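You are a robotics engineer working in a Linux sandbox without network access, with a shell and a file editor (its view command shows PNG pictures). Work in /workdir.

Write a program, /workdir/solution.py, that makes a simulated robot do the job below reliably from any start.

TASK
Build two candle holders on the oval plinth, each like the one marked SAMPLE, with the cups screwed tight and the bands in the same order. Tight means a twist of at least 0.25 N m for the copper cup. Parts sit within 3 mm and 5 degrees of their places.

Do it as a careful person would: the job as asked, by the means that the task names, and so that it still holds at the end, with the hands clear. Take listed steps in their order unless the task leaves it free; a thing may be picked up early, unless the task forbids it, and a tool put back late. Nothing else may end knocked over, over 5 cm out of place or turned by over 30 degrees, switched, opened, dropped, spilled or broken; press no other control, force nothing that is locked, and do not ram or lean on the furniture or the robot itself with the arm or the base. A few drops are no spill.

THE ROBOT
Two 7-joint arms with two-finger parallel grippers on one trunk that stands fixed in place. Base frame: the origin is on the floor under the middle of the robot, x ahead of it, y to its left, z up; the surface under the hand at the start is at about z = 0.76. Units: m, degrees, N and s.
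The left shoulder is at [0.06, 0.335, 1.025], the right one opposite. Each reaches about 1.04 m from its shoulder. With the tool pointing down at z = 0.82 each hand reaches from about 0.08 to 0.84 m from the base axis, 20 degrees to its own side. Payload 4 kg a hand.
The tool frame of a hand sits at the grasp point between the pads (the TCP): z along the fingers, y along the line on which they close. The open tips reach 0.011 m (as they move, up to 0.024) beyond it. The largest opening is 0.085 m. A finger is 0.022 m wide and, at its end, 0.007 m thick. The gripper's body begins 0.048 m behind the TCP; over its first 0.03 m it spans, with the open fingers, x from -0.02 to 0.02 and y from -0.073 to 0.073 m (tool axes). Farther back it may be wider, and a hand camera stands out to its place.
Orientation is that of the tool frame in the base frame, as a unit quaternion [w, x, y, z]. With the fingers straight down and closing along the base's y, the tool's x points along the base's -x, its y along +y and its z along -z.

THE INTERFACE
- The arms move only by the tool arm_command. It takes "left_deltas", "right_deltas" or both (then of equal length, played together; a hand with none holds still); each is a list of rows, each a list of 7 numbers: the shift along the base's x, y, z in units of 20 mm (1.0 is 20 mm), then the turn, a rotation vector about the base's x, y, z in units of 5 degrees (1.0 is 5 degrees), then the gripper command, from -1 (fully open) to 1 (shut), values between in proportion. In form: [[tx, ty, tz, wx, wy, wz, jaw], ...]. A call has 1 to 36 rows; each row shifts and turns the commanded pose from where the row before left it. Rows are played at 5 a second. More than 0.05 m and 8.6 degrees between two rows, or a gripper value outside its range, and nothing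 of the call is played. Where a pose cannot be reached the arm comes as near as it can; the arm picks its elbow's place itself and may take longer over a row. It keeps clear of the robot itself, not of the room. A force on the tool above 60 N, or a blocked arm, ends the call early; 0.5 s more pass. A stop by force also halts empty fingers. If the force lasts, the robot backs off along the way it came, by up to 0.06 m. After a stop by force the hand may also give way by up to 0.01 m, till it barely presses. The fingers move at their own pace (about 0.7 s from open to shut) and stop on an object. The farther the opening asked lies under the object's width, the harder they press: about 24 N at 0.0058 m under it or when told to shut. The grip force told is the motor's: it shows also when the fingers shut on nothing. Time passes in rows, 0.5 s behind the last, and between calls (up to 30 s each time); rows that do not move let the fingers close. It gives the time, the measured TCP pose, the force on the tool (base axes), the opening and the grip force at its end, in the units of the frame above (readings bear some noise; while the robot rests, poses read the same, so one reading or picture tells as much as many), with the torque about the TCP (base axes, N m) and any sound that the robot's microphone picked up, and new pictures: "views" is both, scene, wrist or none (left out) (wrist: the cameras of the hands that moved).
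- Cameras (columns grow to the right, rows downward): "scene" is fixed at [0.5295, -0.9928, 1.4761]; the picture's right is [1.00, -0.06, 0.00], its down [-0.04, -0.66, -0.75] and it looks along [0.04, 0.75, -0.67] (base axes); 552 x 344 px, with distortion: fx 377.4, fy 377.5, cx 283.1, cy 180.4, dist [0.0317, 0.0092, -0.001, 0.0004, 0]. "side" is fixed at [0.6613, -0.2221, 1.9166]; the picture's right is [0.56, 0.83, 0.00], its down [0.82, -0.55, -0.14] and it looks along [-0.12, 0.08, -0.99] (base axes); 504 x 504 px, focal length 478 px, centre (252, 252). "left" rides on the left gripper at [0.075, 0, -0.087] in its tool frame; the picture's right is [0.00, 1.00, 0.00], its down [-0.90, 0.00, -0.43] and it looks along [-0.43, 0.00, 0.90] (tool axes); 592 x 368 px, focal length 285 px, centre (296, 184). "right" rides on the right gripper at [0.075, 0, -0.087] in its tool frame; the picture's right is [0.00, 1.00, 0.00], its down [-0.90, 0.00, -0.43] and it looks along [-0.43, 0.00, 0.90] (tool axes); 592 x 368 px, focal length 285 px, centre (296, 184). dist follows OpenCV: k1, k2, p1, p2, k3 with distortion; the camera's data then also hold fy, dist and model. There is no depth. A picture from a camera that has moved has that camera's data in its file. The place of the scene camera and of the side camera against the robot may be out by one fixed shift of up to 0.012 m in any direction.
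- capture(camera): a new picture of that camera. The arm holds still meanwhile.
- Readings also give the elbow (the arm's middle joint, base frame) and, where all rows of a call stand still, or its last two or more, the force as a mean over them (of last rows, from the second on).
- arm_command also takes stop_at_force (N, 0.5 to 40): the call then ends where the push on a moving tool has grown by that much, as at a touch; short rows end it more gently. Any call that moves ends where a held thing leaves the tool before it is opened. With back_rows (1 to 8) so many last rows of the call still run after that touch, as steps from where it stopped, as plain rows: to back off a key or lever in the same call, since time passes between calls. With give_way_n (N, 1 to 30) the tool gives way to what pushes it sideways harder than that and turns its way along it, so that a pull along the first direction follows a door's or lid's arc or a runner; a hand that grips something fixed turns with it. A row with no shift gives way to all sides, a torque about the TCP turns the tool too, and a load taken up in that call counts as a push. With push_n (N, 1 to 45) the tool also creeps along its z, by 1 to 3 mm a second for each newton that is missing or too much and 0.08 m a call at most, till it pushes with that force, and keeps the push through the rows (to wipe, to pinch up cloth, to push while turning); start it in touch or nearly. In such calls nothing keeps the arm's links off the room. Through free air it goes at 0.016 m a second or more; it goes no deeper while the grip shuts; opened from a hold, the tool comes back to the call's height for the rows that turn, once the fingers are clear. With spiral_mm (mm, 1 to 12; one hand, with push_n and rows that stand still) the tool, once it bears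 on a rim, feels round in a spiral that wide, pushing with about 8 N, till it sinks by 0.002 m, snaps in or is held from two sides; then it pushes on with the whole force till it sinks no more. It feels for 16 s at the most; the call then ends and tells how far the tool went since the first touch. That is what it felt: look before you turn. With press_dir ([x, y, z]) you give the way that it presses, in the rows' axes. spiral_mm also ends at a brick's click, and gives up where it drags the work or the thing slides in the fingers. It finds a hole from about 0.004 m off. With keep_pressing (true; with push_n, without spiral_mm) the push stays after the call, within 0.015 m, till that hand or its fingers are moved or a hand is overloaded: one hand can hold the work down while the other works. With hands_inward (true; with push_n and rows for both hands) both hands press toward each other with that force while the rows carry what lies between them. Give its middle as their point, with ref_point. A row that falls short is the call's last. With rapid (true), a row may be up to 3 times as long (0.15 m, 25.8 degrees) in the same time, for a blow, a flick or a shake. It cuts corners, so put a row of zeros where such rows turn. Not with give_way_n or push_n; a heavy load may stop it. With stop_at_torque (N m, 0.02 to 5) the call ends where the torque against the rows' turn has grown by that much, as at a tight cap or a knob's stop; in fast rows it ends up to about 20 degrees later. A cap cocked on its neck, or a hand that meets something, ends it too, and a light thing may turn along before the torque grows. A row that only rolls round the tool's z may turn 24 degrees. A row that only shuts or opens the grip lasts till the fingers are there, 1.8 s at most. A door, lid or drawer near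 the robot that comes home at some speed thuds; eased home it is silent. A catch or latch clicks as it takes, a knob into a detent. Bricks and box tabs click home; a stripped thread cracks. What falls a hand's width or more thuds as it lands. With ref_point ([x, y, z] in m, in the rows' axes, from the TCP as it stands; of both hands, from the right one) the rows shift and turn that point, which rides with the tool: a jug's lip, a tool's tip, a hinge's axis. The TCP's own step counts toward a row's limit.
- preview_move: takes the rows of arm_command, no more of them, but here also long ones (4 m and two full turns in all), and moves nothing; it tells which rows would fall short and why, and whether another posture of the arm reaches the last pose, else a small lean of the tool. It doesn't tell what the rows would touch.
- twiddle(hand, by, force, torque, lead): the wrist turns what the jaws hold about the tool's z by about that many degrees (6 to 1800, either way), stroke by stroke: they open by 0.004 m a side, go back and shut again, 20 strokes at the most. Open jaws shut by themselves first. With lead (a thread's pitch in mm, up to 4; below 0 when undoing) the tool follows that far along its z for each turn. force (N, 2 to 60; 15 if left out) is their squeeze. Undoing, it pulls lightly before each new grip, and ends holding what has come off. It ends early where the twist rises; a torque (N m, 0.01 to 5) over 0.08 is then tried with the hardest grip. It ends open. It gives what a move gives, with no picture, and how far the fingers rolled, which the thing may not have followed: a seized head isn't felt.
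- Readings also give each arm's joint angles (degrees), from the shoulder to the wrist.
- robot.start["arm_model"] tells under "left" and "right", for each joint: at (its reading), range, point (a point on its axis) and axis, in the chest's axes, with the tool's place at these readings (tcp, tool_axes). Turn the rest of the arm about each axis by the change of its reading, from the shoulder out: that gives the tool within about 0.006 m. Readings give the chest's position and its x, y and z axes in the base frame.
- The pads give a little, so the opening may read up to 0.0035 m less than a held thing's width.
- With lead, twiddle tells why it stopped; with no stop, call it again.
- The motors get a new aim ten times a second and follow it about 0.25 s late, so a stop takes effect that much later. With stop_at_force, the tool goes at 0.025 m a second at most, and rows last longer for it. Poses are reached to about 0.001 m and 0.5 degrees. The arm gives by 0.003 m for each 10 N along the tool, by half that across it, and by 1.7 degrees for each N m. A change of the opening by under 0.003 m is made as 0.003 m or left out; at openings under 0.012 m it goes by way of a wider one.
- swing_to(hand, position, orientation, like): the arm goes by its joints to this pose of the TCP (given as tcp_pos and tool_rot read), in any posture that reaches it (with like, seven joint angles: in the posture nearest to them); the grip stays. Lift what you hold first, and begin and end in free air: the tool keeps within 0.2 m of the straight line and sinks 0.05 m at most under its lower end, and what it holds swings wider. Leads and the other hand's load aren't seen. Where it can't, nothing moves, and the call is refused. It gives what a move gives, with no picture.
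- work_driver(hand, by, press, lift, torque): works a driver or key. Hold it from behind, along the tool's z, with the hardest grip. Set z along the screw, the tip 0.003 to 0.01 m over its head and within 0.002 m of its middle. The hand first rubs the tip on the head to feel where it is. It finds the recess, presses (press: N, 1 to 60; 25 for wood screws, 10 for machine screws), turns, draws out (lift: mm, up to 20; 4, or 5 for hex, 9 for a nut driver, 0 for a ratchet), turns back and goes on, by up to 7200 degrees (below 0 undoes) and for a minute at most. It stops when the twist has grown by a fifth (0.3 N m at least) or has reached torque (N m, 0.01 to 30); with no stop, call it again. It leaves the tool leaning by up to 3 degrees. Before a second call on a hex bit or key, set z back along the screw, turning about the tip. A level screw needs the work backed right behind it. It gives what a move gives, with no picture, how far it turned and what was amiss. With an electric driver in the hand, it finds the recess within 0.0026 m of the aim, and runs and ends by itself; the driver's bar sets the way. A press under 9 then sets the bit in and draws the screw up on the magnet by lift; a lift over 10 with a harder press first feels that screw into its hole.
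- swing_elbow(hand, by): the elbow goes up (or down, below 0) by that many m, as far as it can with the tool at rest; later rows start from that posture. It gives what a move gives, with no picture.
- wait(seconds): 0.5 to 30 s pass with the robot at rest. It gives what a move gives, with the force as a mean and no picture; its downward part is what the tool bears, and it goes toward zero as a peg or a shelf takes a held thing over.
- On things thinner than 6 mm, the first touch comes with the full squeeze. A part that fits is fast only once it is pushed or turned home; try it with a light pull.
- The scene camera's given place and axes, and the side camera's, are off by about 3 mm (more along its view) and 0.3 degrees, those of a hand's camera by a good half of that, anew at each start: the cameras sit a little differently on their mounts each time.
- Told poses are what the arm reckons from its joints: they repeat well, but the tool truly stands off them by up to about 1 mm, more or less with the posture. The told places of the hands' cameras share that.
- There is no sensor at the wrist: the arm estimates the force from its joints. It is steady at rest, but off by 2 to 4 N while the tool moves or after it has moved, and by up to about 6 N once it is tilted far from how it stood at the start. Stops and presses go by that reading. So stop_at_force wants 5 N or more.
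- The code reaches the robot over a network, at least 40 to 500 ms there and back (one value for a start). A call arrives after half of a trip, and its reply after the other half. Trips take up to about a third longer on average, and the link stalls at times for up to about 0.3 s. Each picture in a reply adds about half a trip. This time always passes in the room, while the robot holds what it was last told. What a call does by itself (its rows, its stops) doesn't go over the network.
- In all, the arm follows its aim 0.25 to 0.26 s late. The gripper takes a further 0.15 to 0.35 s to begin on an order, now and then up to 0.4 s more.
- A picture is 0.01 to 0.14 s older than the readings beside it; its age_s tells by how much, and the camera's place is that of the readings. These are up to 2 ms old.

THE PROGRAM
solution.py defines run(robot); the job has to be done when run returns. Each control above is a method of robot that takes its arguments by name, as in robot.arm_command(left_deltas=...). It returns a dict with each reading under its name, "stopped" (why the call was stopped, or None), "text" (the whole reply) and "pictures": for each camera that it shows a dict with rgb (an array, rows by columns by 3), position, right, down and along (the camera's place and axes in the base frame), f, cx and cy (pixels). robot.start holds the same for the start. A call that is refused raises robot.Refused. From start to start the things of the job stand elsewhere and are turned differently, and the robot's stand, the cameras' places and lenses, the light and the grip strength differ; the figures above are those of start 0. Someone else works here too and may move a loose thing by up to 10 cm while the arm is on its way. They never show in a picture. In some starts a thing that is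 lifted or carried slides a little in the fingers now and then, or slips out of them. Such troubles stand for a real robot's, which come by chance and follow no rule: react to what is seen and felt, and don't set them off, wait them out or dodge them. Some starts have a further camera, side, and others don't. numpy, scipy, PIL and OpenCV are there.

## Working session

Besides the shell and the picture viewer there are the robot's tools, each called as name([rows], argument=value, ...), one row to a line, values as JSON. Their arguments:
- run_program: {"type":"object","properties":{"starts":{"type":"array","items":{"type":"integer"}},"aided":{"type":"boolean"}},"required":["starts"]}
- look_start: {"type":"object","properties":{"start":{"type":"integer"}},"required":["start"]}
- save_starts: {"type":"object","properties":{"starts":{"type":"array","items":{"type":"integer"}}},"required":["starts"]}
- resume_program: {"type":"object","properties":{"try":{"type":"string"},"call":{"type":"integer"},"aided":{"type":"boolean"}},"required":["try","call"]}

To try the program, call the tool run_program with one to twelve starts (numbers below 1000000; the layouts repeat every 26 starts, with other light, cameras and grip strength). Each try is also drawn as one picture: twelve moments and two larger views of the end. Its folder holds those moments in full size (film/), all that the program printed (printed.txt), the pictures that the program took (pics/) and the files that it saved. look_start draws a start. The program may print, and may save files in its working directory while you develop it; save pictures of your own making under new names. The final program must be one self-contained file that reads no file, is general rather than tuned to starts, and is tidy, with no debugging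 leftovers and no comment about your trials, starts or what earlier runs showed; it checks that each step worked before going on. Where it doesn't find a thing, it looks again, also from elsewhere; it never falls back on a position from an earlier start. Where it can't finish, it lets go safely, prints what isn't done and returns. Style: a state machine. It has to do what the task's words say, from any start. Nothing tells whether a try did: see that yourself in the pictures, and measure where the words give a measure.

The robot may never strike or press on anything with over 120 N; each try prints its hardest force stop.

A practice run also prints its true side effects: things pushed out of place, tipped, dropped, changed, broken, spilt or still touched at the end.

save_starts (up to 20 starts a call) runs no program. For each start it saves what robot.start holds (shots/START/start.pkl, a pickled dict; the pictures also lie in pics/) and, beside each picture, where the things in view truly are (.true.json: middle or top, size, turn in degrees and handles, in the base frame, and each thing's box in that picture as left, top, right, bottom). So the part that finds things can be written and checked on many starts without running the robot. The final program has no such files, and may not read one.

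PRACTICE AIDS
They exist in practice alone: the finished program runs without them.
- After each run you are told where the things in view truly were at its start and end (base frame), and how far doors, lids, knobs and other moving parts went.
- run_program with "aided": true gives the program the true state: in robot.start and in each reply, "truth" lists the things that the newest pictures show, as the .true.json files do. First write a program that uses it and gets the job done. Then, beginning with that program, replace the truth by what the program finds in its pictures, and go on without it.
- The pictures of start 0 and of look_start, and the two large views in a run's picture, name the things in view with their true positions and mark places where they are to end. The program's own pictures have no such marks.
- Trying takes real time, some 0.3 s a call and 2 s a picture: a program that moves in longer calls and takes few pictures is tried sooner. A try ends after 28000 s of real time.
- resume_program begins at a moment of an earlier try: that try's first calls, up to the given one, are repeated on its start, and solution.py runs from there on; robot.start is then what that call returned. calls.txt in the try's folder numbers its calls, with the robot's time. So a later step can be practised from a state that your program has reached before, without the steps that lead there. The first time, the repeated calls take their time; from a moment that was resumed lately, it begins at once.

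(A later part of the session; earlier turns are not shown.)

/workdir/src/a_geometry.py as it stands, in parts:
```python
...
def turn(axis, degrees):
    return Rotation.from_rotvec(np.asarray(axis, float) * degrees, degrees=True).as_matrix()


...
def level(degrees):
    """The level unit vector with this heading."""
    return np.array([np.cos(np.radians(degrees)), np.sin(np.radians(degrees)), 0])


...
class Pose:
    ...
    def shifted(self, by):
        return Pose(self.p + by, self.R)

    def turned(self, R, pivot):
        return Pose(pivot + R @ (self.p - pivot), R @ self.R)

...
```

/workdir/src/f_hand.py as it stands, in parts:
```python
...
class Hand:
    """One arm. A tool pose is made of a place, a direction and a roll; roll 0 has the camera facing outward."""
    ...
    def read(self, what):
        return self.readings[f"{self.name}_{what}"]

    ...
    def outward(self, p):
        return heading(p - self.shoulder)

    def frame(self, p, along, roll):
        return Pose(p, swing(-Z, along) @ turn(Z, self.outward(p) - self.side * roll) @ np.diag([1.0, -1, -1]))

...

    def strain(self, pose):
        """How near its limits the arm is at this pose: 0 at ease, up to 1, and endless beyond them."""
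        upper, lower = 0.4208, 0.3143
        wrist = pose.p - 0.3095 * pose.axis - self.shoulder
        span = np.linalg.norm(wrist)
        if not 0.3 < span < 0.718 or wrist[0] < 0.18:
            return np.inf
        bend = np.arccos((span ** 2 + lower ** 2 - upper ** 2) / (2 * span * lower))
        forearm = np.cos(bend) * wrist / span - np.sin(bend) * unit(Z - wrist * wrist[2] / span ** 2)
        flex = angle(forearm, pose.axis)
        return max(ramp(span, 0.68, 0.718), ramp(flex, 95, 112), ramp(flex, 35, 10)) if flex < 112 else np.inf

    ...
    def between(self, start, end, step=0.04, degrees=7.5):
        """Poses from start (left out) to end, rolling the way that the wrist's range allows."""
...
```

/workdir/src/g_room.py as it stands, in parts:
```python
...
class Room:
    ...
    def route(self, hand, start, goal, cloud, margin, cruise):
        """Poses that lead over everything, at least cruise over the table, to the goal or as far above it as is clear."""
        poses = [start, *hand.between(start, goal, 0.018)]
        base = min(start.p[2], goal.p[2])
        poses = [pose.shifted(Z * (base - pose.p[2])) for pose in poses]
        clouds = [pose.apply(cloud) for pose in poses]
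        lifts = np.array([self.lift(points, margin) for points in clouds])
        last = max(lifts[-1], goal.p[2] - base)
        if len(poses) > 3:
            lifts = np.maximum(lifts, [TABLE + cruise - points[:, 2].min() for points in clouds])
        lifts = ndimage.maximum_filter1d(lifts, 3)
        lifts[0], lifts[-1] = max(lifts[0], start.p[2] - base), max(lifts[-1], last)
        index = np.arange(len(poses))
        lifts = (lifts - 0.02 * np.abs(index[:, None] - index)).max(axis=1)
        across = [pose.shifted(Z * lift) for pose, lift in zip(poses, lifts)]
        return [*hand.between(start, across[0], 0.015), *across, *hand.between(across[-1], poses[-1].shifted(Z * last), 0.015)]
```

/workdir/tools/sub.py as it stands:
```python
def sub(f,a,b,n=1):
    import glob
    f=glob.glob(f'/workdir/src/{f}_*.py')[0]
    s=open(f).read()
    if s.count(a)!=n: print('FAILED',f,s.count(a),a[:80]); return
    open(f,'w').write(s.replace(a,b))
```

```bash
cd /workdir && grep -v "fit find_fallen" runs/026_start76/trace.txt | tail -42 | head -30 | sed 's/T \[[^]]*\] //' | cut -c1-200
```

```text
   #452 t=1529 l n=17 {'views': 'wrist'} p [0.5598, 0.4198, 1.0391] F [-0.6, -1.1, 2.5] gap 0.0851 q [-10, 12, 5, 100, -10, 44, 20]  
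   #453 t=1533 l n=11  p [0.4495, 0.4995, 1.06] F [0.2, -0.7, 2.2] gap 0.0851 q [-12, 16, 17, 85, -5, 79, 6]  
   #454 t=1534 r n=1  p [0.4511, -0.5017, 1.0596] F [0.9, 0.9, -0.8] gap 0.0851 q [-2, 17, 30, 85, -9, 80, 10]  
   #455 t=1542 r n=33 {'views': 'wrist'} p [0.5583, 0.0004, 1.0388] F [1.0, -1.0, 1.0] gap 0.0851 q [51, 27, 15, 79, 11, 56, -44]  
   #456 t=1546 r n=17 {'views': 'wrist'} p [0.5596, -0.221, 1.0395] F [1.7, -0.4, 0.1] gap 0.0851 q [28, 12, 15, 100, 4, 43, -17]  
   #457 t=1550 r n=17 {'views': 'wrist'} p [0.5597, -0.4497, 1.0388] F [0.6, -0.4, 0.9] gap 0.0851 q [-5, 13, 17, 99, -18, 46, 31]  
  parts [('silver band', [0.574, 0.322], 0.76, ''), ('pink band', [0.501, 0.091], 0.74, '')] plinth (array([ 0.6404, -0.0433,  0.7596]), -90.2, 0.72) sample (array([ 0.7988, -0.0736,  0.8384]), 0.76)
== examine ('candle', 1)
   #458 t=1557 r n=4  p [0.5593, -0.4496, 1.0489] F [-0.2, 1.1, 0.0] gap 0.0851 q [-5, 12, 17, 98, -17, 47, 30]  
   #459 t=1563 r n=25 {'views': 'wrist'} p [0.7107, -0.1496, 0.955] F [-0.5, 0.6, 1.1] gap 0.0851 q [23, 61, 40, 27, -34, 98, -109]  
   #460 t=1571 r n=36  p [0.6976, -0.1354, 0.9061] F [-1.0, 0.9, 0.1] gap 0.0851 q [18, 57, 5, 40, -4, 83, 137]  
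   #461 t=1573 r n=6 {'views': 'wrist'} p [0.6959, -0.1346, 0.9502] F [-0.7, 1.1, -0.8] gap 0.0851 q [17, 56, -1, 34, 1, 90, 165]  
   #462 t=1577 r n=14 {'views': 'wrist'} p [0.7083, -0.1136, 0.9641] F [0.2, 1.1, 0.5] gap 0.0851 q [20, 62, 9, 18, -8, 100, 91]  
   fit <lambda> cup0 p [ 0.7057 -0.1147  0.7771] moved [0. 0. 0.] tilt 84.6 sup 0.17
   fit <lambda> cup0 p [ 0.7263 -0.1463  0.7807] moved [-0.1 -0.1  0. ] tilt 95.4 sup 0.47
== examine ('candle', 1)
   #463 t=1586 r n=34  p [0.7079, -0.1135, 0.9899] F [-1.8, 0.3, -0.2] gap 0.0851 q [19, 67, 10, 2, -9, 111, 89]  [('right hand out of reach, approached as far as the arm can', 'row 3 (row 3: joint 4 
!! examine Trouble("the right arm doesn't get clear")
== recover ('candle', 1)
   #464 t=1586 r n=1  p [0.7079, -0.1135, 0.9901] F [-1.9, 0.4, -0.1] gap 0.0851 q [19, 67, 10, 2, -9, 111, 89]  
   #465 t=1588 r n=5  p [0.7071, -0.1138, 0.9948] F [-0.6, 0.4, -0.5] gap 0.0851 q [18, 67, 10, 1, -9, 112, 89]  [('right hand out of reach, approached as far as the arm can', 'row 3 (row 3: joint 4 a
!! recover Trouble('the right arm fell short')
== recover ('candle', 1)
   #466 t=1589 r n=1  p [0.707, -0.1137, 0.9946] F [-0.7, 0.4, -0.6] gap 0.0851 q [18, 67, 10, 1, -9, 112, 89]  
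   #467 t=1590 r n=5  p [0.7062, -0.1139, 0.9991] F [0.0, 1.4, 0.2] gap 0.0851 q [18, 67, 10, 1, -9, 112, 89]  [('right hand out of reach, approached as far as the arm can', 'row 3 (row 3: joint 4 at 
!! recover Trouble('the right arm fell short')
== recover ('candle', 1)
   #468 t=1591 r n=1  p [0.7062, -0.1139, 0.9993] F [0.1, 1.0, 0.2] gap 0.0851 q [18, 67, 10, 1, -9, 112, 89]  
   #469 t=1593 r n=5  p [0.705, -0.1145, 1.0042] F [-0.3, 0.0, -0.9] gap 0.0851 q [18, 66, 10, 1, -9, 112, 89]  [('right hand out of reach, approached as far as the arm can', 'row 3 (row 3: joint 4 at
!! recover Trouble('the right arm fell short')
```

```bash
cd /workdir && grep -v "fit find_fallen" runs/026_start73/trace.txt | sed -n '/#448 /,$p' | grep -v "^   #\|fit see_hold" | cut -c1-170 | head -40; echo; grep -B14 -A2 "held thing left" runs/026_start71/trace.txt | head -20 | sed 's/T \[[^]]*\] //' | cut -c1-180
```

```text
== recover ('candle', -1)
== survey ('candle', -1)
  parts [] plinth (array([ 0.6111, -0.115 ,  0.76  ]), -91.8, 0.72) sample (array([ 0.7446, -0.1564,  0.8395]), 0.83)
== examine ('candle', -1)
   fit <lambda> cup0 p [ 0.4854 -0.2397  0.7788] moved [-0.2 -0.2  0.1] tilt 93.1 sup 0.72
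   fit <lambda> cup0 p [ 0.4534 -0.2198  0.7766] moved [-0. -0.  0.] tilt 86.9 sup 0.15
== examine ('candle', -1)
== examine ('candle', -1)
== choose ('candle', -1)
  move right candle [ 0.4856 -0.2395  0.7772] -> [0.5678 0.045  0.76  ] tilt 60 rolls 133 0 cost 1.07 None cpu 1.8
== pick ('candle', -1)
   fit pick candle p [ 0.4857 -0.2397  0.7776] moved [ 0.1 -0.2  0.4] tilt 90.0 sup 0.92
== set_down ('candle', -1)
== choose ('candle', -1)
  move right candle [0.5678 0.045  0.76  ] -> [ 0.6128 -0.06    0.915 ] tilt 0 rolls -7 0 cost 0.30 None cpu 0.3
== pick ('candle', -1)
   fit pick candle p [0.5672 0.0452 0.7599] moved [ 0.4  0.2 -0.1] tilt 0.0 sup 0.84
== recover ('candle', -1)
== survey ('candle', -1)
  parts [] plinth (array([ 0.6111, -0.115 ,  0.76  ]), -91.8, 0.72) sample (array([ 0.7446, -0.1564,  0.8395]), 0.83)
== examine ('candle', -1)
== choose ('candle', -1)
== survey ('candle', 1)
  parts [] plinth (array([ 0.6111, -0.115 ,  0.76  ]), -91.8, 0.72) sample (array([ 0.7446, -0.1564,  0.8395]), 0.83)
== examine ('candle', 1)
== examine ('candle', 1)
== examine ('candle', 1)
== examine ('candle', 1)
== examine ('candle', 1)
== choose ('candle', 1)
== survey ('candle', 1)
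  parts [] plinth (array([ 0.6129, -0.1183,  0.7595]), -92.5, 0.59) sample (array([ 0.7446, -0.1564,  0.8395]), 0.83)
== examine ('candle', 1)
== examine ('candle', 1)
== choose ('candle', 1)
== survey ('candle', 1)
  parts [] plinth (array([ 0.6129, -0.1183,  0.7595]), -92.5, 0.59) sample (array([ 0.7446, -0.1564,  0.8395]), 0.83)
== examine ('candle', 1)
== examine ('candle', 1)
== examine ('candle', 1)

   fit find_fallen foot p [0.608  0.0732 0.7802] moved [0.5 0.6 1.7] tilt 178.9 sup 0.78
   fit find_fallen foot p [0.6083 0.0729 0.7804] moved [-0.4  0.2 -0.5] tilt 179.6 sup 0.80
== examine ('foot', -1)
== choose ('foot', -1)
   #49 preview_move every row is in reach
  move left foot [0.6083 0.0729 0.7804] -> [0.594  0.1212 0.81  ] tilt 140 rolls -93 91 cost 5.47 None cpu 1.2
== pick ('foot', -1)
   #50 t=227 l n=23 {'views': 'wrist'} p [0.61, 0.0779, 0.8338] F [0.3, 1.4, 1.6] gap 0.0712 q [-5, 63, -27, 62, -16, 68, -71]  
   fit pick foot p [0.6076 0.0723 0.7798] moved [-0.7 -0.6 -0.6] tilt 179.6 sup 0.81
   #51 t=229 l n=1  p [0.6106, 0.077, 0.8342] F [-0.2, 1.3, 1.0] gap 0.0712 q [-5, 63, -27, 62, -16, 68, -71]  
   #52 t=229 l n=1  p [0.6095, 0.0767, 0.8337] F [0.9, 2.1, 1.1] gap 0.0712 q [-5, 63, -27, 62, -16, 68, -71]  
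   #53 t=232 l n=10 {'stop_at_force': 7} p [0.6094, 0.0763, 0.7838] F [0.6, 2.5, 1.2] gap 0.0712 q [-5, 67, -26, 63, -16, 64, -68]  
   #54 t=234 l n=1  p [0.6098, 0.0763, 0.7833] F [0.8, 2.3, 0.9] gap 0.0564 q [-5, 67, -26, 62, -16, 65, -68]  
== set_down ('foot', -1)
   #55 t=235 l n=32 {'views': 'wrist'} p [0.6095, 0.0768, 0.8424] F [0.6, 1.3, -0.7] gap 0.0239 q [-5, 62, -26, 62, -17, 69, -71]  row 5 (left hand): the held thing left the tool; 
!! set_down Trouble('the left arm was stopped: stopped in row 5 (left hand): the held thing left the tool; the commanded pose is now the measured one')
== recover ('foot', -1)
   #56 t=237 l n=1  p [0.61, 0.0767, 0.8426] F [1.1, 2.2, -0.9] gap 0.0707 q [-5, 62, -26, 62, -17, 69, -71]  
```

```bash
cd /workdir && cat > /tmp/ed.py <<'EOF'
exec(open('/workdir/tools/sub.py').read())
sub('f','''    def strain(self, pose):
        """How near its limits the arm is at this pose: 0 at ease, up to 1, and endless beyond them."""
        upper, lower = 0.4208, 0.3143
        wrist = pose.p - 0.3095 * pose.axis - self.shoulder
''','''    def wrist(self, pose):
        return pose.p - 0.3095 * pose.axis - self.shoulder

    def within_reach(self, pose):
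        """The pose, leaning outward where the arm is too short for it as it is."""
        for _ in range(30):
            if np.linalg.norm(self.wrist(pose)) > 0.724:
                pose = pose.turned(turn(level(self.outward(pose.p) - 90), 1), pose.p)
        return pose

    def strain(self, pose):
        """How near its limits the arm is at this pose: 0 at ease, up to 1, and endless beyond them."""
        upper, lower, wrist = 0.4208, 0.3143, self.wrist(pose)
''')
sub('g','''        return [*hand.between(start, across[0], 0.015), *across, *hand.between(across[-1], poses[-1].shifted(Z * last), 0.015)]
''','''        up, down = hand.between(start, across[0], 0.015), hand.between(across[-1], poses[-1].shifted(Z * last), 0.015)
        return [hand.within_reach(pose) for pose in (*up, *across, *down)]
''')
EOF
python3 /tmp/ed.py; cat > /tmp/t.py <<'EOF'
exec(open('/workdir/tools/dev.py').read())
h=Hand(None,'right',{})
for z in (0.96,1.0,1.05,1.1):
    p=h.frame(np.array([0.708,-0.114,z]),-Z,30); q=h.within_reach(p); print(z,np.linalg.norm(h.wrist(p)),np.linalg.norm(h.wrist(q)),q.axis)
EOF
python3 /tmp/t.py
```

```text
0.96 0.7269974209032656 0.7218968637173344 [ 0.0165  0.0056 -0.9998]
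1.0 0.7414076139344672 0.7212213858985734 [ 0.066   0.0225 -0.9976]
1.05 0.7619942585085534 0.7221518932859617 [ 0.1317  0.0449 -0.9903]
1.1 0.7852294250726981 0.721152936552488 [ 0.2129  0.0726 -0.9744]
```

```bash
cd /workdir && cat tools/build.py && wc -l src/*.py && ls
```

```text
import sys,glob
s=''.join(open(f).read() for f in sorted(glob.glob('/workdir/src/[a-z]_*.py')))
if len(sys.argv)>1:
    stop=int(sys.argv[2]) if len(sys.argv)>2 else 0
    s+='\nSTOP_AFTER=%d\nSTATES="get_ready survey examine study_sample choose pick set_down line_up put_on regrip screw check inspect recover stop".split()\n'%stop+open('/workdir/tools/devlog.py').read()
open('/workdir/solution.py','w').write(s); compile(s,'solution.py','exec'); print(len(s.splitlines()),'lines')
   95 src/a_geometry.py
  129 src/b_shapes.py
  145 src/c_view.py
   31 src/d_calibrate.py
  299 src/e_scan.py
  214 src/f_hand.py
   58 src/g_room.py
  203 src/h_plan.py
  603 src/i_job.py
 1777 total
exp1.py
exp2.py
exp3.py
exp4.py
exp5.py
exp6.py
pics
runs
shots
solution.py
src
start0
tools
view
```

```bash
cd /workdir && cat src/i_job.py
```

```text
# ---------------------------------------------------------------- the job

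AREA = (0.33, -0.75), (0.92, 0.7)
# Rounds of places to look down from: height of the camera, and its x, y for each hand.
ROUNDS = [
    (1.15, {"left": [(0.59, 0.2), (0.59, 0.42)], "right": [(0.59, 0.0), (0.59, -0.22), (0.59, -0.45)]}),
    (1.12, {"left": [(0.5, 0.08), (0.68, 0.1), (0.68, 0.33), (0.5, 0.35)],
            "right": [(0.5, -0.12), (0.68, -0.1), (0.68, -0.33), (0.66, -0.55), (0.5, -0.55), (0.5, -0.33)]}),
]
# A cup counts as tight once so many of the last twists have read over so many N m; single readings are rough.
TIGHT = {1: 0.5, 2: 0.32, 4: 0.26}
# Offsets at which a part is offered to its holder, one after the other, while it doesn't go on.
TRIALS = [np.zeros(3), np.zeros(3), *circle(0, 1.2, 5)]
MOST_TROUBLES = 6
MOST_MOVES = 16


class Job:
    """The state machine: each state is a method that does its work, checks it, and returns the next state."""

    def __init__(self, robot):
        readings = dict(robot.start)
        self.hands = [Hand(robot, name, readings) for name in ("left", "right")]
        self.plinth = self.sample = self.step = self.move = self.ground = None
        self.parts, self.clutter, self.steps, self.leads = [], [], [], []
        self.suspects = set()
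        self.holding = False
        self.misses = self.troubles = self.attempts = self.moves = 0

    def run(self):
        state = self.get_ready
        while state:
            try:
                state = state()
            except (Trouble, self.hands[0].robot.Refused) as trouble:
                print(f"{state.__name__}: {trouble}")
                self.troubles += 1
                state = self.recover if self.troubles < MOST_TROUBLES + 3 else None
        self.report()

    def report(self):
        if not self.sample:
            print("Not done: the plinth and the sample were not both found.")
        for step in self.todo:
            print(f"Not done: {step.name} on holder {1 if step.rod < 0 else 2}.")
        if self.sample and not self.todo:
            print("Both holders are built.")

    # ---- what is known of the room

    @property
    def todo(self):
        return [step for step in self.steps if not step.done]

    @property
    def on_holder(self):
        """Whether the part that is being moved sits on its holder already."""
        return self.move.builds and self.step.begun

    def stacked(self, but=()):
        return [step.thing(self.plinth) for step in self.steps if step.begun and step not in but]

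    def everything(self, but=None):
        return [thing for thing in (*self.parts, *self.stacked(), self.plinth, self.sample) if thing and thing is not but]

    def loose(self, things):
        """Those of the things that are no part of the holders or the sample."""
        fixed = Room([thing for thing in (self.plinth, self.sample) if thing])
        return [thing for thing in things if fixed.distance(thing.middle) > 0.01]

    def short_of(self, kind):
        return sum(thing.kind == kind for thing in self.everything()) < 2

    def believed(self, part):
        """A part that may have fallen can look upright from afar; it is believed only where it was so before."""
        return part.kind not in self.suspects or any(
            old.kind == part.kind and np.linalg.norm(old.middle - part.middle) < 0.008 and angle(old.pose.axis, part.pose.axis) < 20
            for old in self.parts)

    def doubt(self, thing):
        """Forget the part; all of its kind that turn up anew are to be looked at closely."""
        self.parts = [part for part in self.parts if part.kind != thing.kind or apart(part.middle, thing.middle) > 0.015]
        self.suspects |= {thing.kind} & LOOKS.keys()

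    # ---- ways of moving

    def route(self, hand, goal, margin=0.014):
        """A load is carried low, so that it doesn't fall far; an empty hand keeps well above the loose parts."""
        loaded = self.holding and hand is self.move.hand
        cloud = self.move.load() if loaded else hand_cloud(hand.opening)
        return Room(self.everything(), self.clutter).route(hand, hand.pose, goal, cloud, margin, 0 if loaded else 0.08)

    def travel(self, hand, goal, look=False, margin=0.014):
        hand.go(self.route(hand, goal, margin), look)

    def aim(self, hand, eye, outward=0):
        """Put the hand's camera at eye, looking down or so many degrees ahead, and take a picture."""
        R = turn(Y, -25.5 - outward) @ np.diag([1.0, -1, -1])
        self.travel(hand, Pose(np.array(eye) - R @ MOUNT.p, R), look=True)
        return hand.shot()

    def views_of(self, hand, target, distance, slant, spacing):
        """Views of a point, with the tool leaning by slant, from sides that lie so many degrees apart.

        The sides from which the farther holder doesn't hide it come first.
        """
        other = max((self.plinth.pose.apply(X * 0.055 * rod) for rod in (-1, 1)), key=lambda p: apart(p, target))
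        choices = []
        for yaw in hand.outward(target) - hand.side * ROLLS:
            R = turn(Z, yaw) @ turn(Y, slant) @ np.diag([1.0, -1, -1])
            tool = Pose(target - R @ (MOUNT.p + distance * MOUNT.axis), R)
            hidden = ramp(angle(level(yaw), (other - target) * [1, 1, 0]), 70, 40)
            choices.append((tool, hand.strain(tool) + 3 * hidden + abs(hand.roll(tool) - hand.roll(hand.pose)) / 200))
        self.travel(hand, hand.pose.shifted(0.01 * Z))
        hand.opening = OPEN
        used = []
        for tool, cost in sorted(choices, key=last_of):
            if cost < np.inf and all(angle(tool.R[:, 1], side) > spacing for side in used):
                used.append(tool.R[:, 1])
                self.travel(hand, tool, look=True)
                yield hand.view()

    def park(self, hand):
        if np.linalg.norm(hand.pose.p - hand.rest.p) > 0.02:
            hand.play(self.route(hand, hand.rest, 0.04))
        if hand.pose.p[2] < 1.0:
            raise Trouble(f"the {hand.name} arm doesn't get clear")
        hand.relax()

    def take_turn(self, hand):
        for other in self.hands:
            if other is not hand:
                self.park(other)

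    def grip(self):
        self.move.hand.set_opening(0)
        self.holding = True
        self.check_hold()

    def let_go(self):
        self.move.hand.set_opening(self.move.width + SPARE)
        self.holding = False

    def still_holding(self):
        self.holding = self.holding and abs(self.move.hand.gap - self.move.width) < 0.005
        return self.holding

    def check_hold(self):
        if not self.still_holding():
            raise Trouble(f"the {self.move.thing.name} is not in the fingers")

    # ---- states: looking round

    def get_ready(self):
        for hand in self.hands:
            hand.go([hand.pose.shifted(Z * max(hand.rest.p[2] - hand.pose.p[2], 0))])
            hand.relax()
        return self.survey

    def survey(self):
        height, stations = ROUNDS[self.misses % len(ROUNDS)]
        down, ahead = [], []
        for hand in self.hands:
            self.take_turn(hand)
            hand.set_opening(OPEN)
            shots, raised = [], []
            for x, y in stations[hand.name]:
                shots.append(self.aim(hand, (x, y, height)))
                if not self.sample and -0.3 < y < 0.3:
                    raised.append(self.aim(hand, (x, y, height), 30))
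            if not hand.mount:
                hand.calibrate([picture for picture, _, _ in shots])
            down += [hand.view(shot) for shot in shots]
            ahead += [hand.view(shot) for shot in raised]
        self.plinth = self.find_plinth_again(down)
        self.sample = self.sample or find_sample(ahead, (0.55, -0.6), (1.1, 0.6))
        down = [view.behind(self.stacked()) for view in down]
        self.parts = [part for part in self.loose(find_parts(down, *AREA)) if self.believed(part)]
        self.clutter = find_clutter(down, self.everything(), *AREA)
        if not self.plinth or not self.sample:
            return self.look_again("the plinth or the sample")
        last = self.move.start.p if self.move else self.plinth.middle
        leads = [(kind, spot, score - 0.5 * min(apart(spot, last), apart(spot, self.plinth.middle)))
                 for kind in LOOKS if self.short_of(kind)
                 for spot, score in find_leads(kind, down, self.everything(but=self.plinth), *AREA)]
        self.leads = [(kind, spot) for kind, spot, _ in sorted(leads, key=last_of, reverse=True)[:4]]
        return self.examine

    def examine(self):
        """Look closely, from several sides, at the next spot where a missing part may lie."""
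        self.leads = [(kind, spot) for kind, spot in self.leads if self.short_of(kind)]
        if not self.leads:
            return self.choose if self.steps else self.study_sample
        kind, spot = self.leads.pop(0)
        hand = min(self.hands, key=lambda hand: apart(hand.shoulder, spot))
        self.take_turn(hand)
        tall = [self.sample, *self.stacked()]
        views = [view.behind(tall) for view in self.views_of(hand, spot + 0.02 * Z, 0.18 + SHAPES[kind].height, 0, 65)]
        part = find_fallen(kind, views, self.everything(but=self.plinth), spot) if views else None
        if part:
            part.pose = rest_pose(part) or part.pose
            print(f"A {kind} is found at {np.round(part.middle, 3)}, tilted by {part.tilt:.0f} degrees.")
            self.parts.append(part)
            self.clutter = [row for row in self.clutter if Room([part]).distance(row) > 0.015]
        return self.examine

    def find_plinth_again(self, views):
        """The plinth, with its rods named as before."""
        plinth = find_plinth(views, *AREA) or self.plinth
        if self.plinth and plinth.pose.R[:, 0] @ self.plinth.pose.R[:, 0] < 0:
            plinth.pose = plinth.pose * Pose(R=turn(Z, 180))
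        return plinth

    def look_again(self, what):
        self.misses += 1
        if self.misses > 3:
            print(f"Can't find {what}.")
            return self.stop
        return self.survey

    def study_sample(self):
        hand = min(self.hands, key=lambda hand: apart(hand.shoulder, self.sample.pose.p))
        self.take_turn(hand)
        eye = self.sample.pose.p + (-0.2 - 0.03 * self.misses, 0.04 * self.misses, 0.22)
        order = read_bands([hand.view(self.aim(hand, eye, 45))], self.sample.pose)
        print("The sample's bands, from below:", order)
        if not all(order):
            self.sample = None
            return self.look_again("the sample's bands")
        rods = sorted((-1, 1), key=lambda rod: -self.plinth.pose.apply(X * rod)[0])
        self.steps = [Step(rod, kind) for kind in ("foot", "bead") for rod in rods]
        for rod in rods:
            self.steps += [Step(rod, "cup"), *(Step(rod, "band", colour, k) for k, colour in enumerate(order))]
        self.steps += [Step(rod, "candle") for rod in rods]
        self.ground = cv2.convexHull(np.float32([thing.middle[:2] for thing in (*self.parts, self.plinth)]))
        return self.choose

    # ---- states: choosing what to do

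    def choose(self):
        if not self.todo:
            return self.inspect
        self.moves += 1
        if self.moves > MOST_MOVES:
            print(f"Moving parts about doesn't get the {self.todo[0].name} any further.")
            return self.stop
        for hand in self.hands:
            if hand.contorted:
                self.park(hand)
        for self.step, moves in self.plans():
            for self.move in sorted(moves, key=lambda move: move.cost)[:12]:
                self.take_turn(self.move.hand)
                if self.move.hand.can_follow(self.move.stations(self.step.kind)):
                    self.attempts = 0
                    return self.regrip if self.on_holder else self.pick
        return self.look_again(f"a {self.todo[0].name} that can be taken")

    def plans(self):
        """The steps that may come next, the most fitting first, each with moves that further it."""
        firsts = [step for k, step in enumerate(self.todo) if all(step.rod != other.rod for other in self.todo[:k])]
        cup_next = firsts[0].kind == "cup" and not firsts[0].begun
        for part in self.parts:
            if self.astray(part) or cup_next and self.hemmed_in(part):
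                yield firsts[0], self.relocations(part, self.plinth.pose.p)
        for step in firsts:
            yield step, self.regrips(step) if step.begun else self.options(step)
        for step in firsts:
            wanted = [part for part in self.parts if part.name == step.name]
            for part in self.parts:
                if any(0 < apart(part.middle, other.middle) < part.shape.radius + other.shape.radius + 0.04 for other in wanted):
                    yield step, self.relocations(part, self.plinth.pose.p)

    def astray(self, part):
        """Whether the part has come to rest on something or against the plinth."""
        return not rest_pose(part) or Room([self.plinth]).clearance(part.cloud) < 0.003

    def hemmed_in(self, part):
        """Whether the finished holders would keep the hands from this part."""
        around = [self.plinth, self.sample, *(step.thing(self.plinth) for step in self.steps)]
        return (apart(part.middle, self.plinth.middle) < 0.25
                and Planner(self.hands, part, around, []).effort() > 2.5 + Planner(self.hands, part, [], []).effort())

    def regrips(self, step):
        """Moves that take hold of a cup that is on its rod already."""
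        cup = step.thing(self.plinth)
        others = [thing for thing in self.everything() if apart(thing.pose.p, cup.pose.p) > 0.01]
        return list(Planner(self.hands, cup, others, self.clutter).builds(step, cup.pose.p))

    def options(self, step):
        """Moves that bring a loose part to this step's place, or to where that is easier."""
        seat = step.pose(self.plinth).p
        wanted = sum(other.name == step.name and not other.begun for other in self.todo)
        parts = sorted((part for part in self.parts if part.name == step.name), key=lambda part: -part.merit)[:wanted]
        side = 1 if seat[1] > self.plinth.pose.p[1] else -1
        moves = []
        for rank, part in enumerate(sorted(parts, key=lambda part: (not part.upright, -side * part.middle[1]))):
            planner = Planner(self.hands, part, self.everything(but=part), self.clutter)
            found = list(planner.builds(step, seat)) if part.upright and rest_pose(part) else []
            if cheapest(found) > 4:
                found += self.relocations(part, seat)
            for move in found:
                move.cost += 1.5 * rank
            moves += found
            if cheapest(moves) < 1.5 * (rank + 1) + 3 * (not part.upright):
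                break
        return moves

    def relocations(self, part, seat):
        """Moves that put the part on a bare place, standing if that can be done."""
        planner, spots = Planner(self.hands, part, self.everything(but=part), self.clutter), self.free_spots(part, seat)
        moves = list(planner.stagings(spots))
        rolls = part.kind in ("cup", "candle") and not part.upright
        return [*moves, *planner.shifts(spots)] if rolls and cheapest(moves) > 3 else moves

    def free_spots(self, part, seat):
        """A few bare places to put a part on, on its way to the seat, each with a cost."""
        room = Room(self.everything(but=part), self.clutter)
        spots = []
        for spot in lattice(0.45, 61, 2) + (*seat[:2], TABLE):
            inside = cv2.pointPolygonTest(self.ground, (float(spot[0]), float(spot[1])), True)
            spare = room.distance(spot) - part.shape.radius if inside > 0 else 0
            if spare > 0.012:
                far = 4 * max(apart(spot, seat) - 0.2, 0) + 6 * max(spot[0] - 0.6, 0)
                spots.append((spot, 2 * part.upright + far + ramp(spare, 0.04, 0.012) + 0.5 * ramp(inside, 0.04, 0)))
        best = []
        for spot, cost in sorted(spots, key=last_of):
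            fresh = not part.upright or self.astray(part) or apart(spot, part.pose.p) > 0.08
            if fresh and len(best) < 6 and all(apart(spot, other) > 0.07 for other, _ in best):
                best += [] if self.hemmed_in(Thing(part.kind, Pose(spot))) else [(spot, cost)]
        return best

    # ---- states: moving a part

    def pick(self):
        move, hand, thing = self.move, self.move.hand, self.move.thing
        hand.opening = move.width + SPARE
        self.travel(hand, over(move.start * move.grip, 0.05), look=True, margin=0.02)
        view = hand.view().behind(self.stacked())
        self.parts.remove(thing)
        seen = verify(thing.kind, [view], [thing.pose], 0.01, alone=False)
        around = self.loose(find_parts([view], thing.middle[:2] - 0.13, thing.middle[:2] + 0.13))
        self.parts += [seen] if seen else []
        new = [part for part in around if part.merit > 0.55 and angle(view.pose.p - part.middle, Z) < 55
               and self.believed(part) and all(apart(part.middle, old.middle) > 0.02 for old in self.parts)]
        self.parts += new
        if not seen or seen.name != thing.name:
            print(f"The {thing.name} is not where it was.")
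            hand.mishaps.append(hand.pose)
            if any(part.name == thing.name for part in new):
                return self.choose
            self.doubt(thing)
            return self.look_again(f"the {thing.name}")
        move.start = seen.pose * thing.pose.inverse() * move.start
        if Room(new).clearance((move.start * move.grip).apply(hand_cloud(hand.opening))) < 0.003:
            return self.choose
        self.take()
        self.parts.remove(seen)
        return self.line_up if move.builds else self.set_down

    def take(self):
        """Come down round the move's part and grip it."""
        move, hand = self.move, self.move.hand
        tool = move.start * move.grip
        hand.settle(over(tool, hand.pose.p[2] - tool.p[2]))
        if hand.feel(tool, 0.005) > 0.003:
            raise Trouble(f"the fingers met something beside the {move.thing.name}")
        self.grip()
        move.grip = move.first_grip = move.start.inverse() * hand.pose

    def see_hold(self):
        """Find in the last picture how the part now sits in the fingers, and return it as it is in the room."""
        move, hand = self.move, self.move.hand
        self.check_hold()
        shape, pose, views = move.thing.shape, hand.pose * move.grip.inverse(), [hand.view().behind(self.stacked())]
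        pinch = hand.pose.apply(Z * (tip_reach(move.width) - 0.011))
        found = [fit(shape, views, pose, (0.5, 0.3, 0.4, 0.2, 0.3, 0), pose.R)]
        for drop in np.arange(0.002, shape.height / 4, 0.008):
            for tilts, slack in (([0], 1), (range(-24, 25, 3), 3)):
                guesses = [pose.turned(turn(pose.R[:, 1], tilt), pinch).shifted(-drop * Z) for tilt in tilts]
                guess = search(shape, views, guesses, lattice(0.008, 17, 2)[:, [0, 2, 1]] @ pose.R.T)
                slid, support = fit(shape, views, guess, (2, 0.3, 2, 0.5, slack, 0), guess.R)
                found.append((slid, support - 0.07 - np.dot(slid.distance(pose), (4, 0.008))))
        pose, support = max(found, key=last_of)
        if support < 0.35:
            raise Trouble(f"the {move.thing.name} can't be made out in the fingers")
        move.grip = pose.inverse() * hand.pose
        return Thing(move.thing.kind, pose)

    def set_down(self):
        move, hand = self.move, self.move.hand
        self.travel(hand, (move.end * move.grip).shifted(0.015 * Z), look=True)
        self.see_hold()
        tool = move.end * move.grip
        hand.settle(tool.shifted(Z * max(hand.pose.p[2] - tool.p[2], 0.01)))
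        left = hand.feel(tool.shifted(-0.003 * Z), 0.002)
        self.check_hold()
        if left > 0.009:
            raise Trouble(f"something is in the way of the {move.thing.name}")
        self.let_go()
        part = Thing(move.thing.kind, move.end, move.thing.colour, 1.0)
        if not rest_pose(part):
            self.leads = [(part.kind, np.array([*part.middle[:2], TABLE]))]
            return self.examine
        part.pose = rest_pose(part)
        self.parts.append(part)
        return self.choose

    def see_holder(self, view, rod, blockers=()):
        """Find in the view where the holder on this rod now stands: by its cup, or by the plinth while it has none."""
        marks = [step for step in self.steps if step.done and step.rod == rod and step.kind in ("cup", "band")]
        views = [view.behind([*blockers, *self.stacked(but=marks)])]
        if marks:
            shape, poses = banded_cup(len(marks) - 1), [marks[0].pose(self.plinth)]
        else:
            shape, poses = self.plinth.shape, [self.plinth.pose * Pose(R=turn(Z, yaw)) for yaw in np.arange(-9, 9.1, 1.5)]
        pose, support = fit(shape, views, search(shape, views, poses, lattice(0.012, 25, 2)), (2, 2, 0.5, 0, 0, not marks))
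        if support > 0.5:
            self.plinth.pose = self.plinth.pose.shifted((pose.p - poses[0].p) * [1, 1, 0]) if marks else pose
        return support > 0.5

    def see_swivel(self, view, rod):
        """Find in the view how far the plinth has turned about this rod."""
        shape, pivot, views = self.plinth.shape, Step(rod, "cup").pose(self.plinth).p, [view.behind(self.stacked())]
        pose = search(shape, views, [self.plinth.pose.turned(turn(Z, yaw), pivot) for yaw in range(-45, 16)], lattice(0.002, 3, 2))
        pose, support = fit(shape, views, pose, (1, 1, 0.5, 0, 0, 1))
        if support > 0.5:
            self.plinth.pose = self.plinth.pose.turned(pose.R @ self.plinth.pose.R.T, pivot)
        return support > 0.5

    def line_up(self):
        move, hand, step = self.move, self.move.hand, self.step
        self.travel(hand, viewpoint(move.end, step.kind) * move.grip, look=True)
        held = self.see_hold()
        if step.kind == "cup" and move.slid:
            print("The cup has slid in the fingers; it is put down and taken anew.")
            move.end = move.start
            return self.set_down
        if not self.see_holder(hand.view(), step.rod, [held]):
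            raise Trouble("the holder is not where it was")
        move.end = Pose(step.pose(self.plinth).p, move.end.R)
        return self.put_on

    def put_on(self):
        move, hand, step = self.move, self.move.hand, self.step
        entry = move.end.shifted(Z * (ENTRIES[step.kind] - step.seat) + TRIALS[self.attempts])
        depth = 0.0055 if step.kind == "cup" else 0.008
        tool = entry * move.grip
        hand.go([tool.shifted(Z * max(hand.pose.p[2] - tool.p[2], 0.008))])
        hand.settle(tool.shifted(0.003 * Z))
        hand.feel(tool.shifted(-depth * Z), 0.001, look=True)
        held = self.see_hold().pose
        if np.linalg.norm(held.p - entry.p + depth * Z) > 0.003 or angle(held.axis, Z) > 7:
            return self.back_off()
        if step.kind == "cup":
            step.begun = True
            return self.screw
        tool, stack = hand.pose, Room([self.plinth, *self.stacked()])
        lowest = (move.end * move.grip).p[2] + 0.001
        while tool.p[2] > lowest and stack.clearance(tool.shifted(-0.002 * Z).apply(hand_cloud(move.width))) > 0.001:
            tool = tool.shifted(-0.001 * Z)
        if hand.feel(tool, 0.003) > 0.008:
            return self.back_off()
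        self.let_go()
        step.begun = step.done = True
        return self.check

    def back_off(self):
        """Lift a part that doesn't go on, to line it up anew."""
        hand = self.move.hand
        self.check_hold()
        rise = TABLE + ENTRIES[self.step.kind] + 0.012 - (hand.pose * self.move.grip.inverse()).p[2]
        hand.go(hand.between(hand.pose, hand.pose.shifted(Z * rise), 0.004))
        self.attempts += 1
        if self.attempts == len(TRIALS):
            raise Trouble(f"the {self.step.name} doesn't go on")
        return self.line_up

    # ---- states: screwing a cup tight

    def regrip(self):
        move, hand, step = self.move, self.move.hand, self.step
        self.confirm([step])
        hand.opening = move.width + SPARE
        move.start = Pose(step.pose(self.plinth).p + 0.002 * Z, move.end.R)
        self.travel(hand, over(move.start * move.grip, 0.05))
        self.take()
        return self.screw

    def twist(self, axis, degrees, pace, **options):
        """Turn the held cup clockwise, pace degrees a row, while pressing the holder down; then let go.

        Returns the turn made, the twist that letting go took off the hand, and whether the stroke ran to its end.
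        """
        hand = self.move.hand
        start = hand.pose
        angles = np.linspace(0, -degrees, int(np.ceil(degrees / pace)) + 1)[1:]
        free = hand.press([start.turned(turn(Z, a), axis) for a in angles], 11, **options)
        self.check_hold()
        torque = hand.read("torque")[2]
        self.let_go()
        made = (heading(start.R[:, 1]) - heading(hand.pose.R[:, 1]) + 20) % 360 - 20
        return made, torque - hand.read("torque")[2], free

    def screw(self):
        """Long strokes while the cup runs freely, short ones that measure the twist once it is stiff."""
        move, hand = self.move, self.move.hand
        home = hand.pose
        axis = (home * move.grip.inverse()).p
        first, last = move.sweep
        at, turned, stiff, twists = 0.0, 0.0, False, []
        while turned < 2400 and len(twists) < 12:
            made, torque, free = self.twist(axis, 10, 2) if stiff else self.twist(axis, at - last, 8, stop_at_torque=0.3)
            twists = [*twists, torque] if stiff else []
            at, turned = at - made, turned + made
            if any(sum(twist > least for twist in twists) >= count for count, least in TIGHT.items()):
                print(f"The cup is tight after {turned:.0f} degrees, with a twist of {max(twists):.2f} N m.")
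                self.step.done = True
                return self.check
            stiff = not free or torque > 0.15 or max(twists[-3:], default=0) > 0.22
            goal = first if not stiff or at - last < 15 else at
            sunk = home.shifted(-Z * min(turned / 360, 4) * 0.001)
            poses = [sunk.turned(turn(Z, a), axis) for a in np.linspace(at, goal, int(abs(goal - at) / 8) + 2)[1:]]
            hand.go(poses)
            if np.linalg.norm(hand.pose.p - poses[-1].p) > 0.001:
                hand.go(poses[-1:])
            at = goal
            self.grip()
        raise Trouble("the cup doesn't get tight")

    # ---- states: checking the work

    def see_seated(self, view, step):
        """Whether the view shows the step's part in its place."""
        if step.colour:
            return read_bands([view], Step(step.rod, "cup").pose(self.plinth))[step.place] == step.colour
        thing, views = step.thing(self.plinth), [view.behind(self.stacked(but=[step]))]
        pose = search(thing.shape, views, [thing.pose], lattice(0.002, 5, 3))
        pose, support = fit(thing.shape, views, pose, (1, 1, 1, 2, 2, 0))
        return support > 0.45 and abs(pose.p[2] - thing.pose.p[2]) < 0.005 and angle(pose.axis, Z) < 5

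    def confirm(self, steps):
        """Make sure by looking that these parts of one holder are in their places; else they are to be done anew."""
        rod, found = steps[0].rod, False
        target = np.mean([step.thing(self.plinth).middle for step in steps], axis=0)
        for view in islice(self.views_of(self.move.hand, target, 0.23, 19.5, 40), 3):
            if self.see_holder(view, rod) and (steps[0].kind != "cup" or self.see_swivel(view, rod)):
                steps, found = [step for step in steps if not self.see_seated(view, step)], True
                if not steps:
                    return
        if not found:
            raise Trouble("the holder is not where it was")
        for step in steps:
            step.begun = step.done = False
        raise Trouble(f"the {steps[0].name} is not in its place")

    def check(self):
        self.confirm([self.step])
        self.misses = self.troubles = self.moves = 0
        for hand in self.hands:
            hand.mishaps.clear()
        return self.choose

    def inspect(self):
        for rod in (-1, 1):
            self.confirm([step for step in self.steps if step.rod == rod and step.kind in ("band", "candle")])
        return self.stop

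    # ---- states: trouble and the end

    def recover(self):
        if self.move:
            move, hand, step = self.move, self.move.hand, self.step
            hand.mishaps.append(hand.pose)
            if self.still_holding() and not self.on_holder:
                self.put_back()
            hand.set_opening(max(hand.opening, move.width + SPARE))
            self.holding = False
            self.doubt(move.thing)
            if move.builds and not step.begun and apart((hand.pose * move.grip.inverse()).p, move.end.p) < 0.006:
                print(f"The {step.name} was lost right over its place.")
                step.begun, step.done = True, step.kind != "cup"
                return self.check
            self.travel(hand, hand.pose.shifted(0.03 * Z))
        for hand in self.hands:
            self.park(hand)
        return self.survey if self.troubles < MOST_TROUBLES else self.stop

    def put_back(self):
        """Lower the held part onto the table, where it was taken from if the arm gets there."""
        hand, tool = self.move.hand, self.move.start * self.move.grip
        hand.play(self.route(hand, tool.shifted(0.015 * Z)))
        hand.feel(hand.pose.shifted(Z * (tool.p[2] - 0.003 - hand.pose.p[2])), 0.002)

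    def stop(self):
        for hand in self.hands:
            self.park(hand)
        return None


def run(robot):
    Job(robot).run()
```

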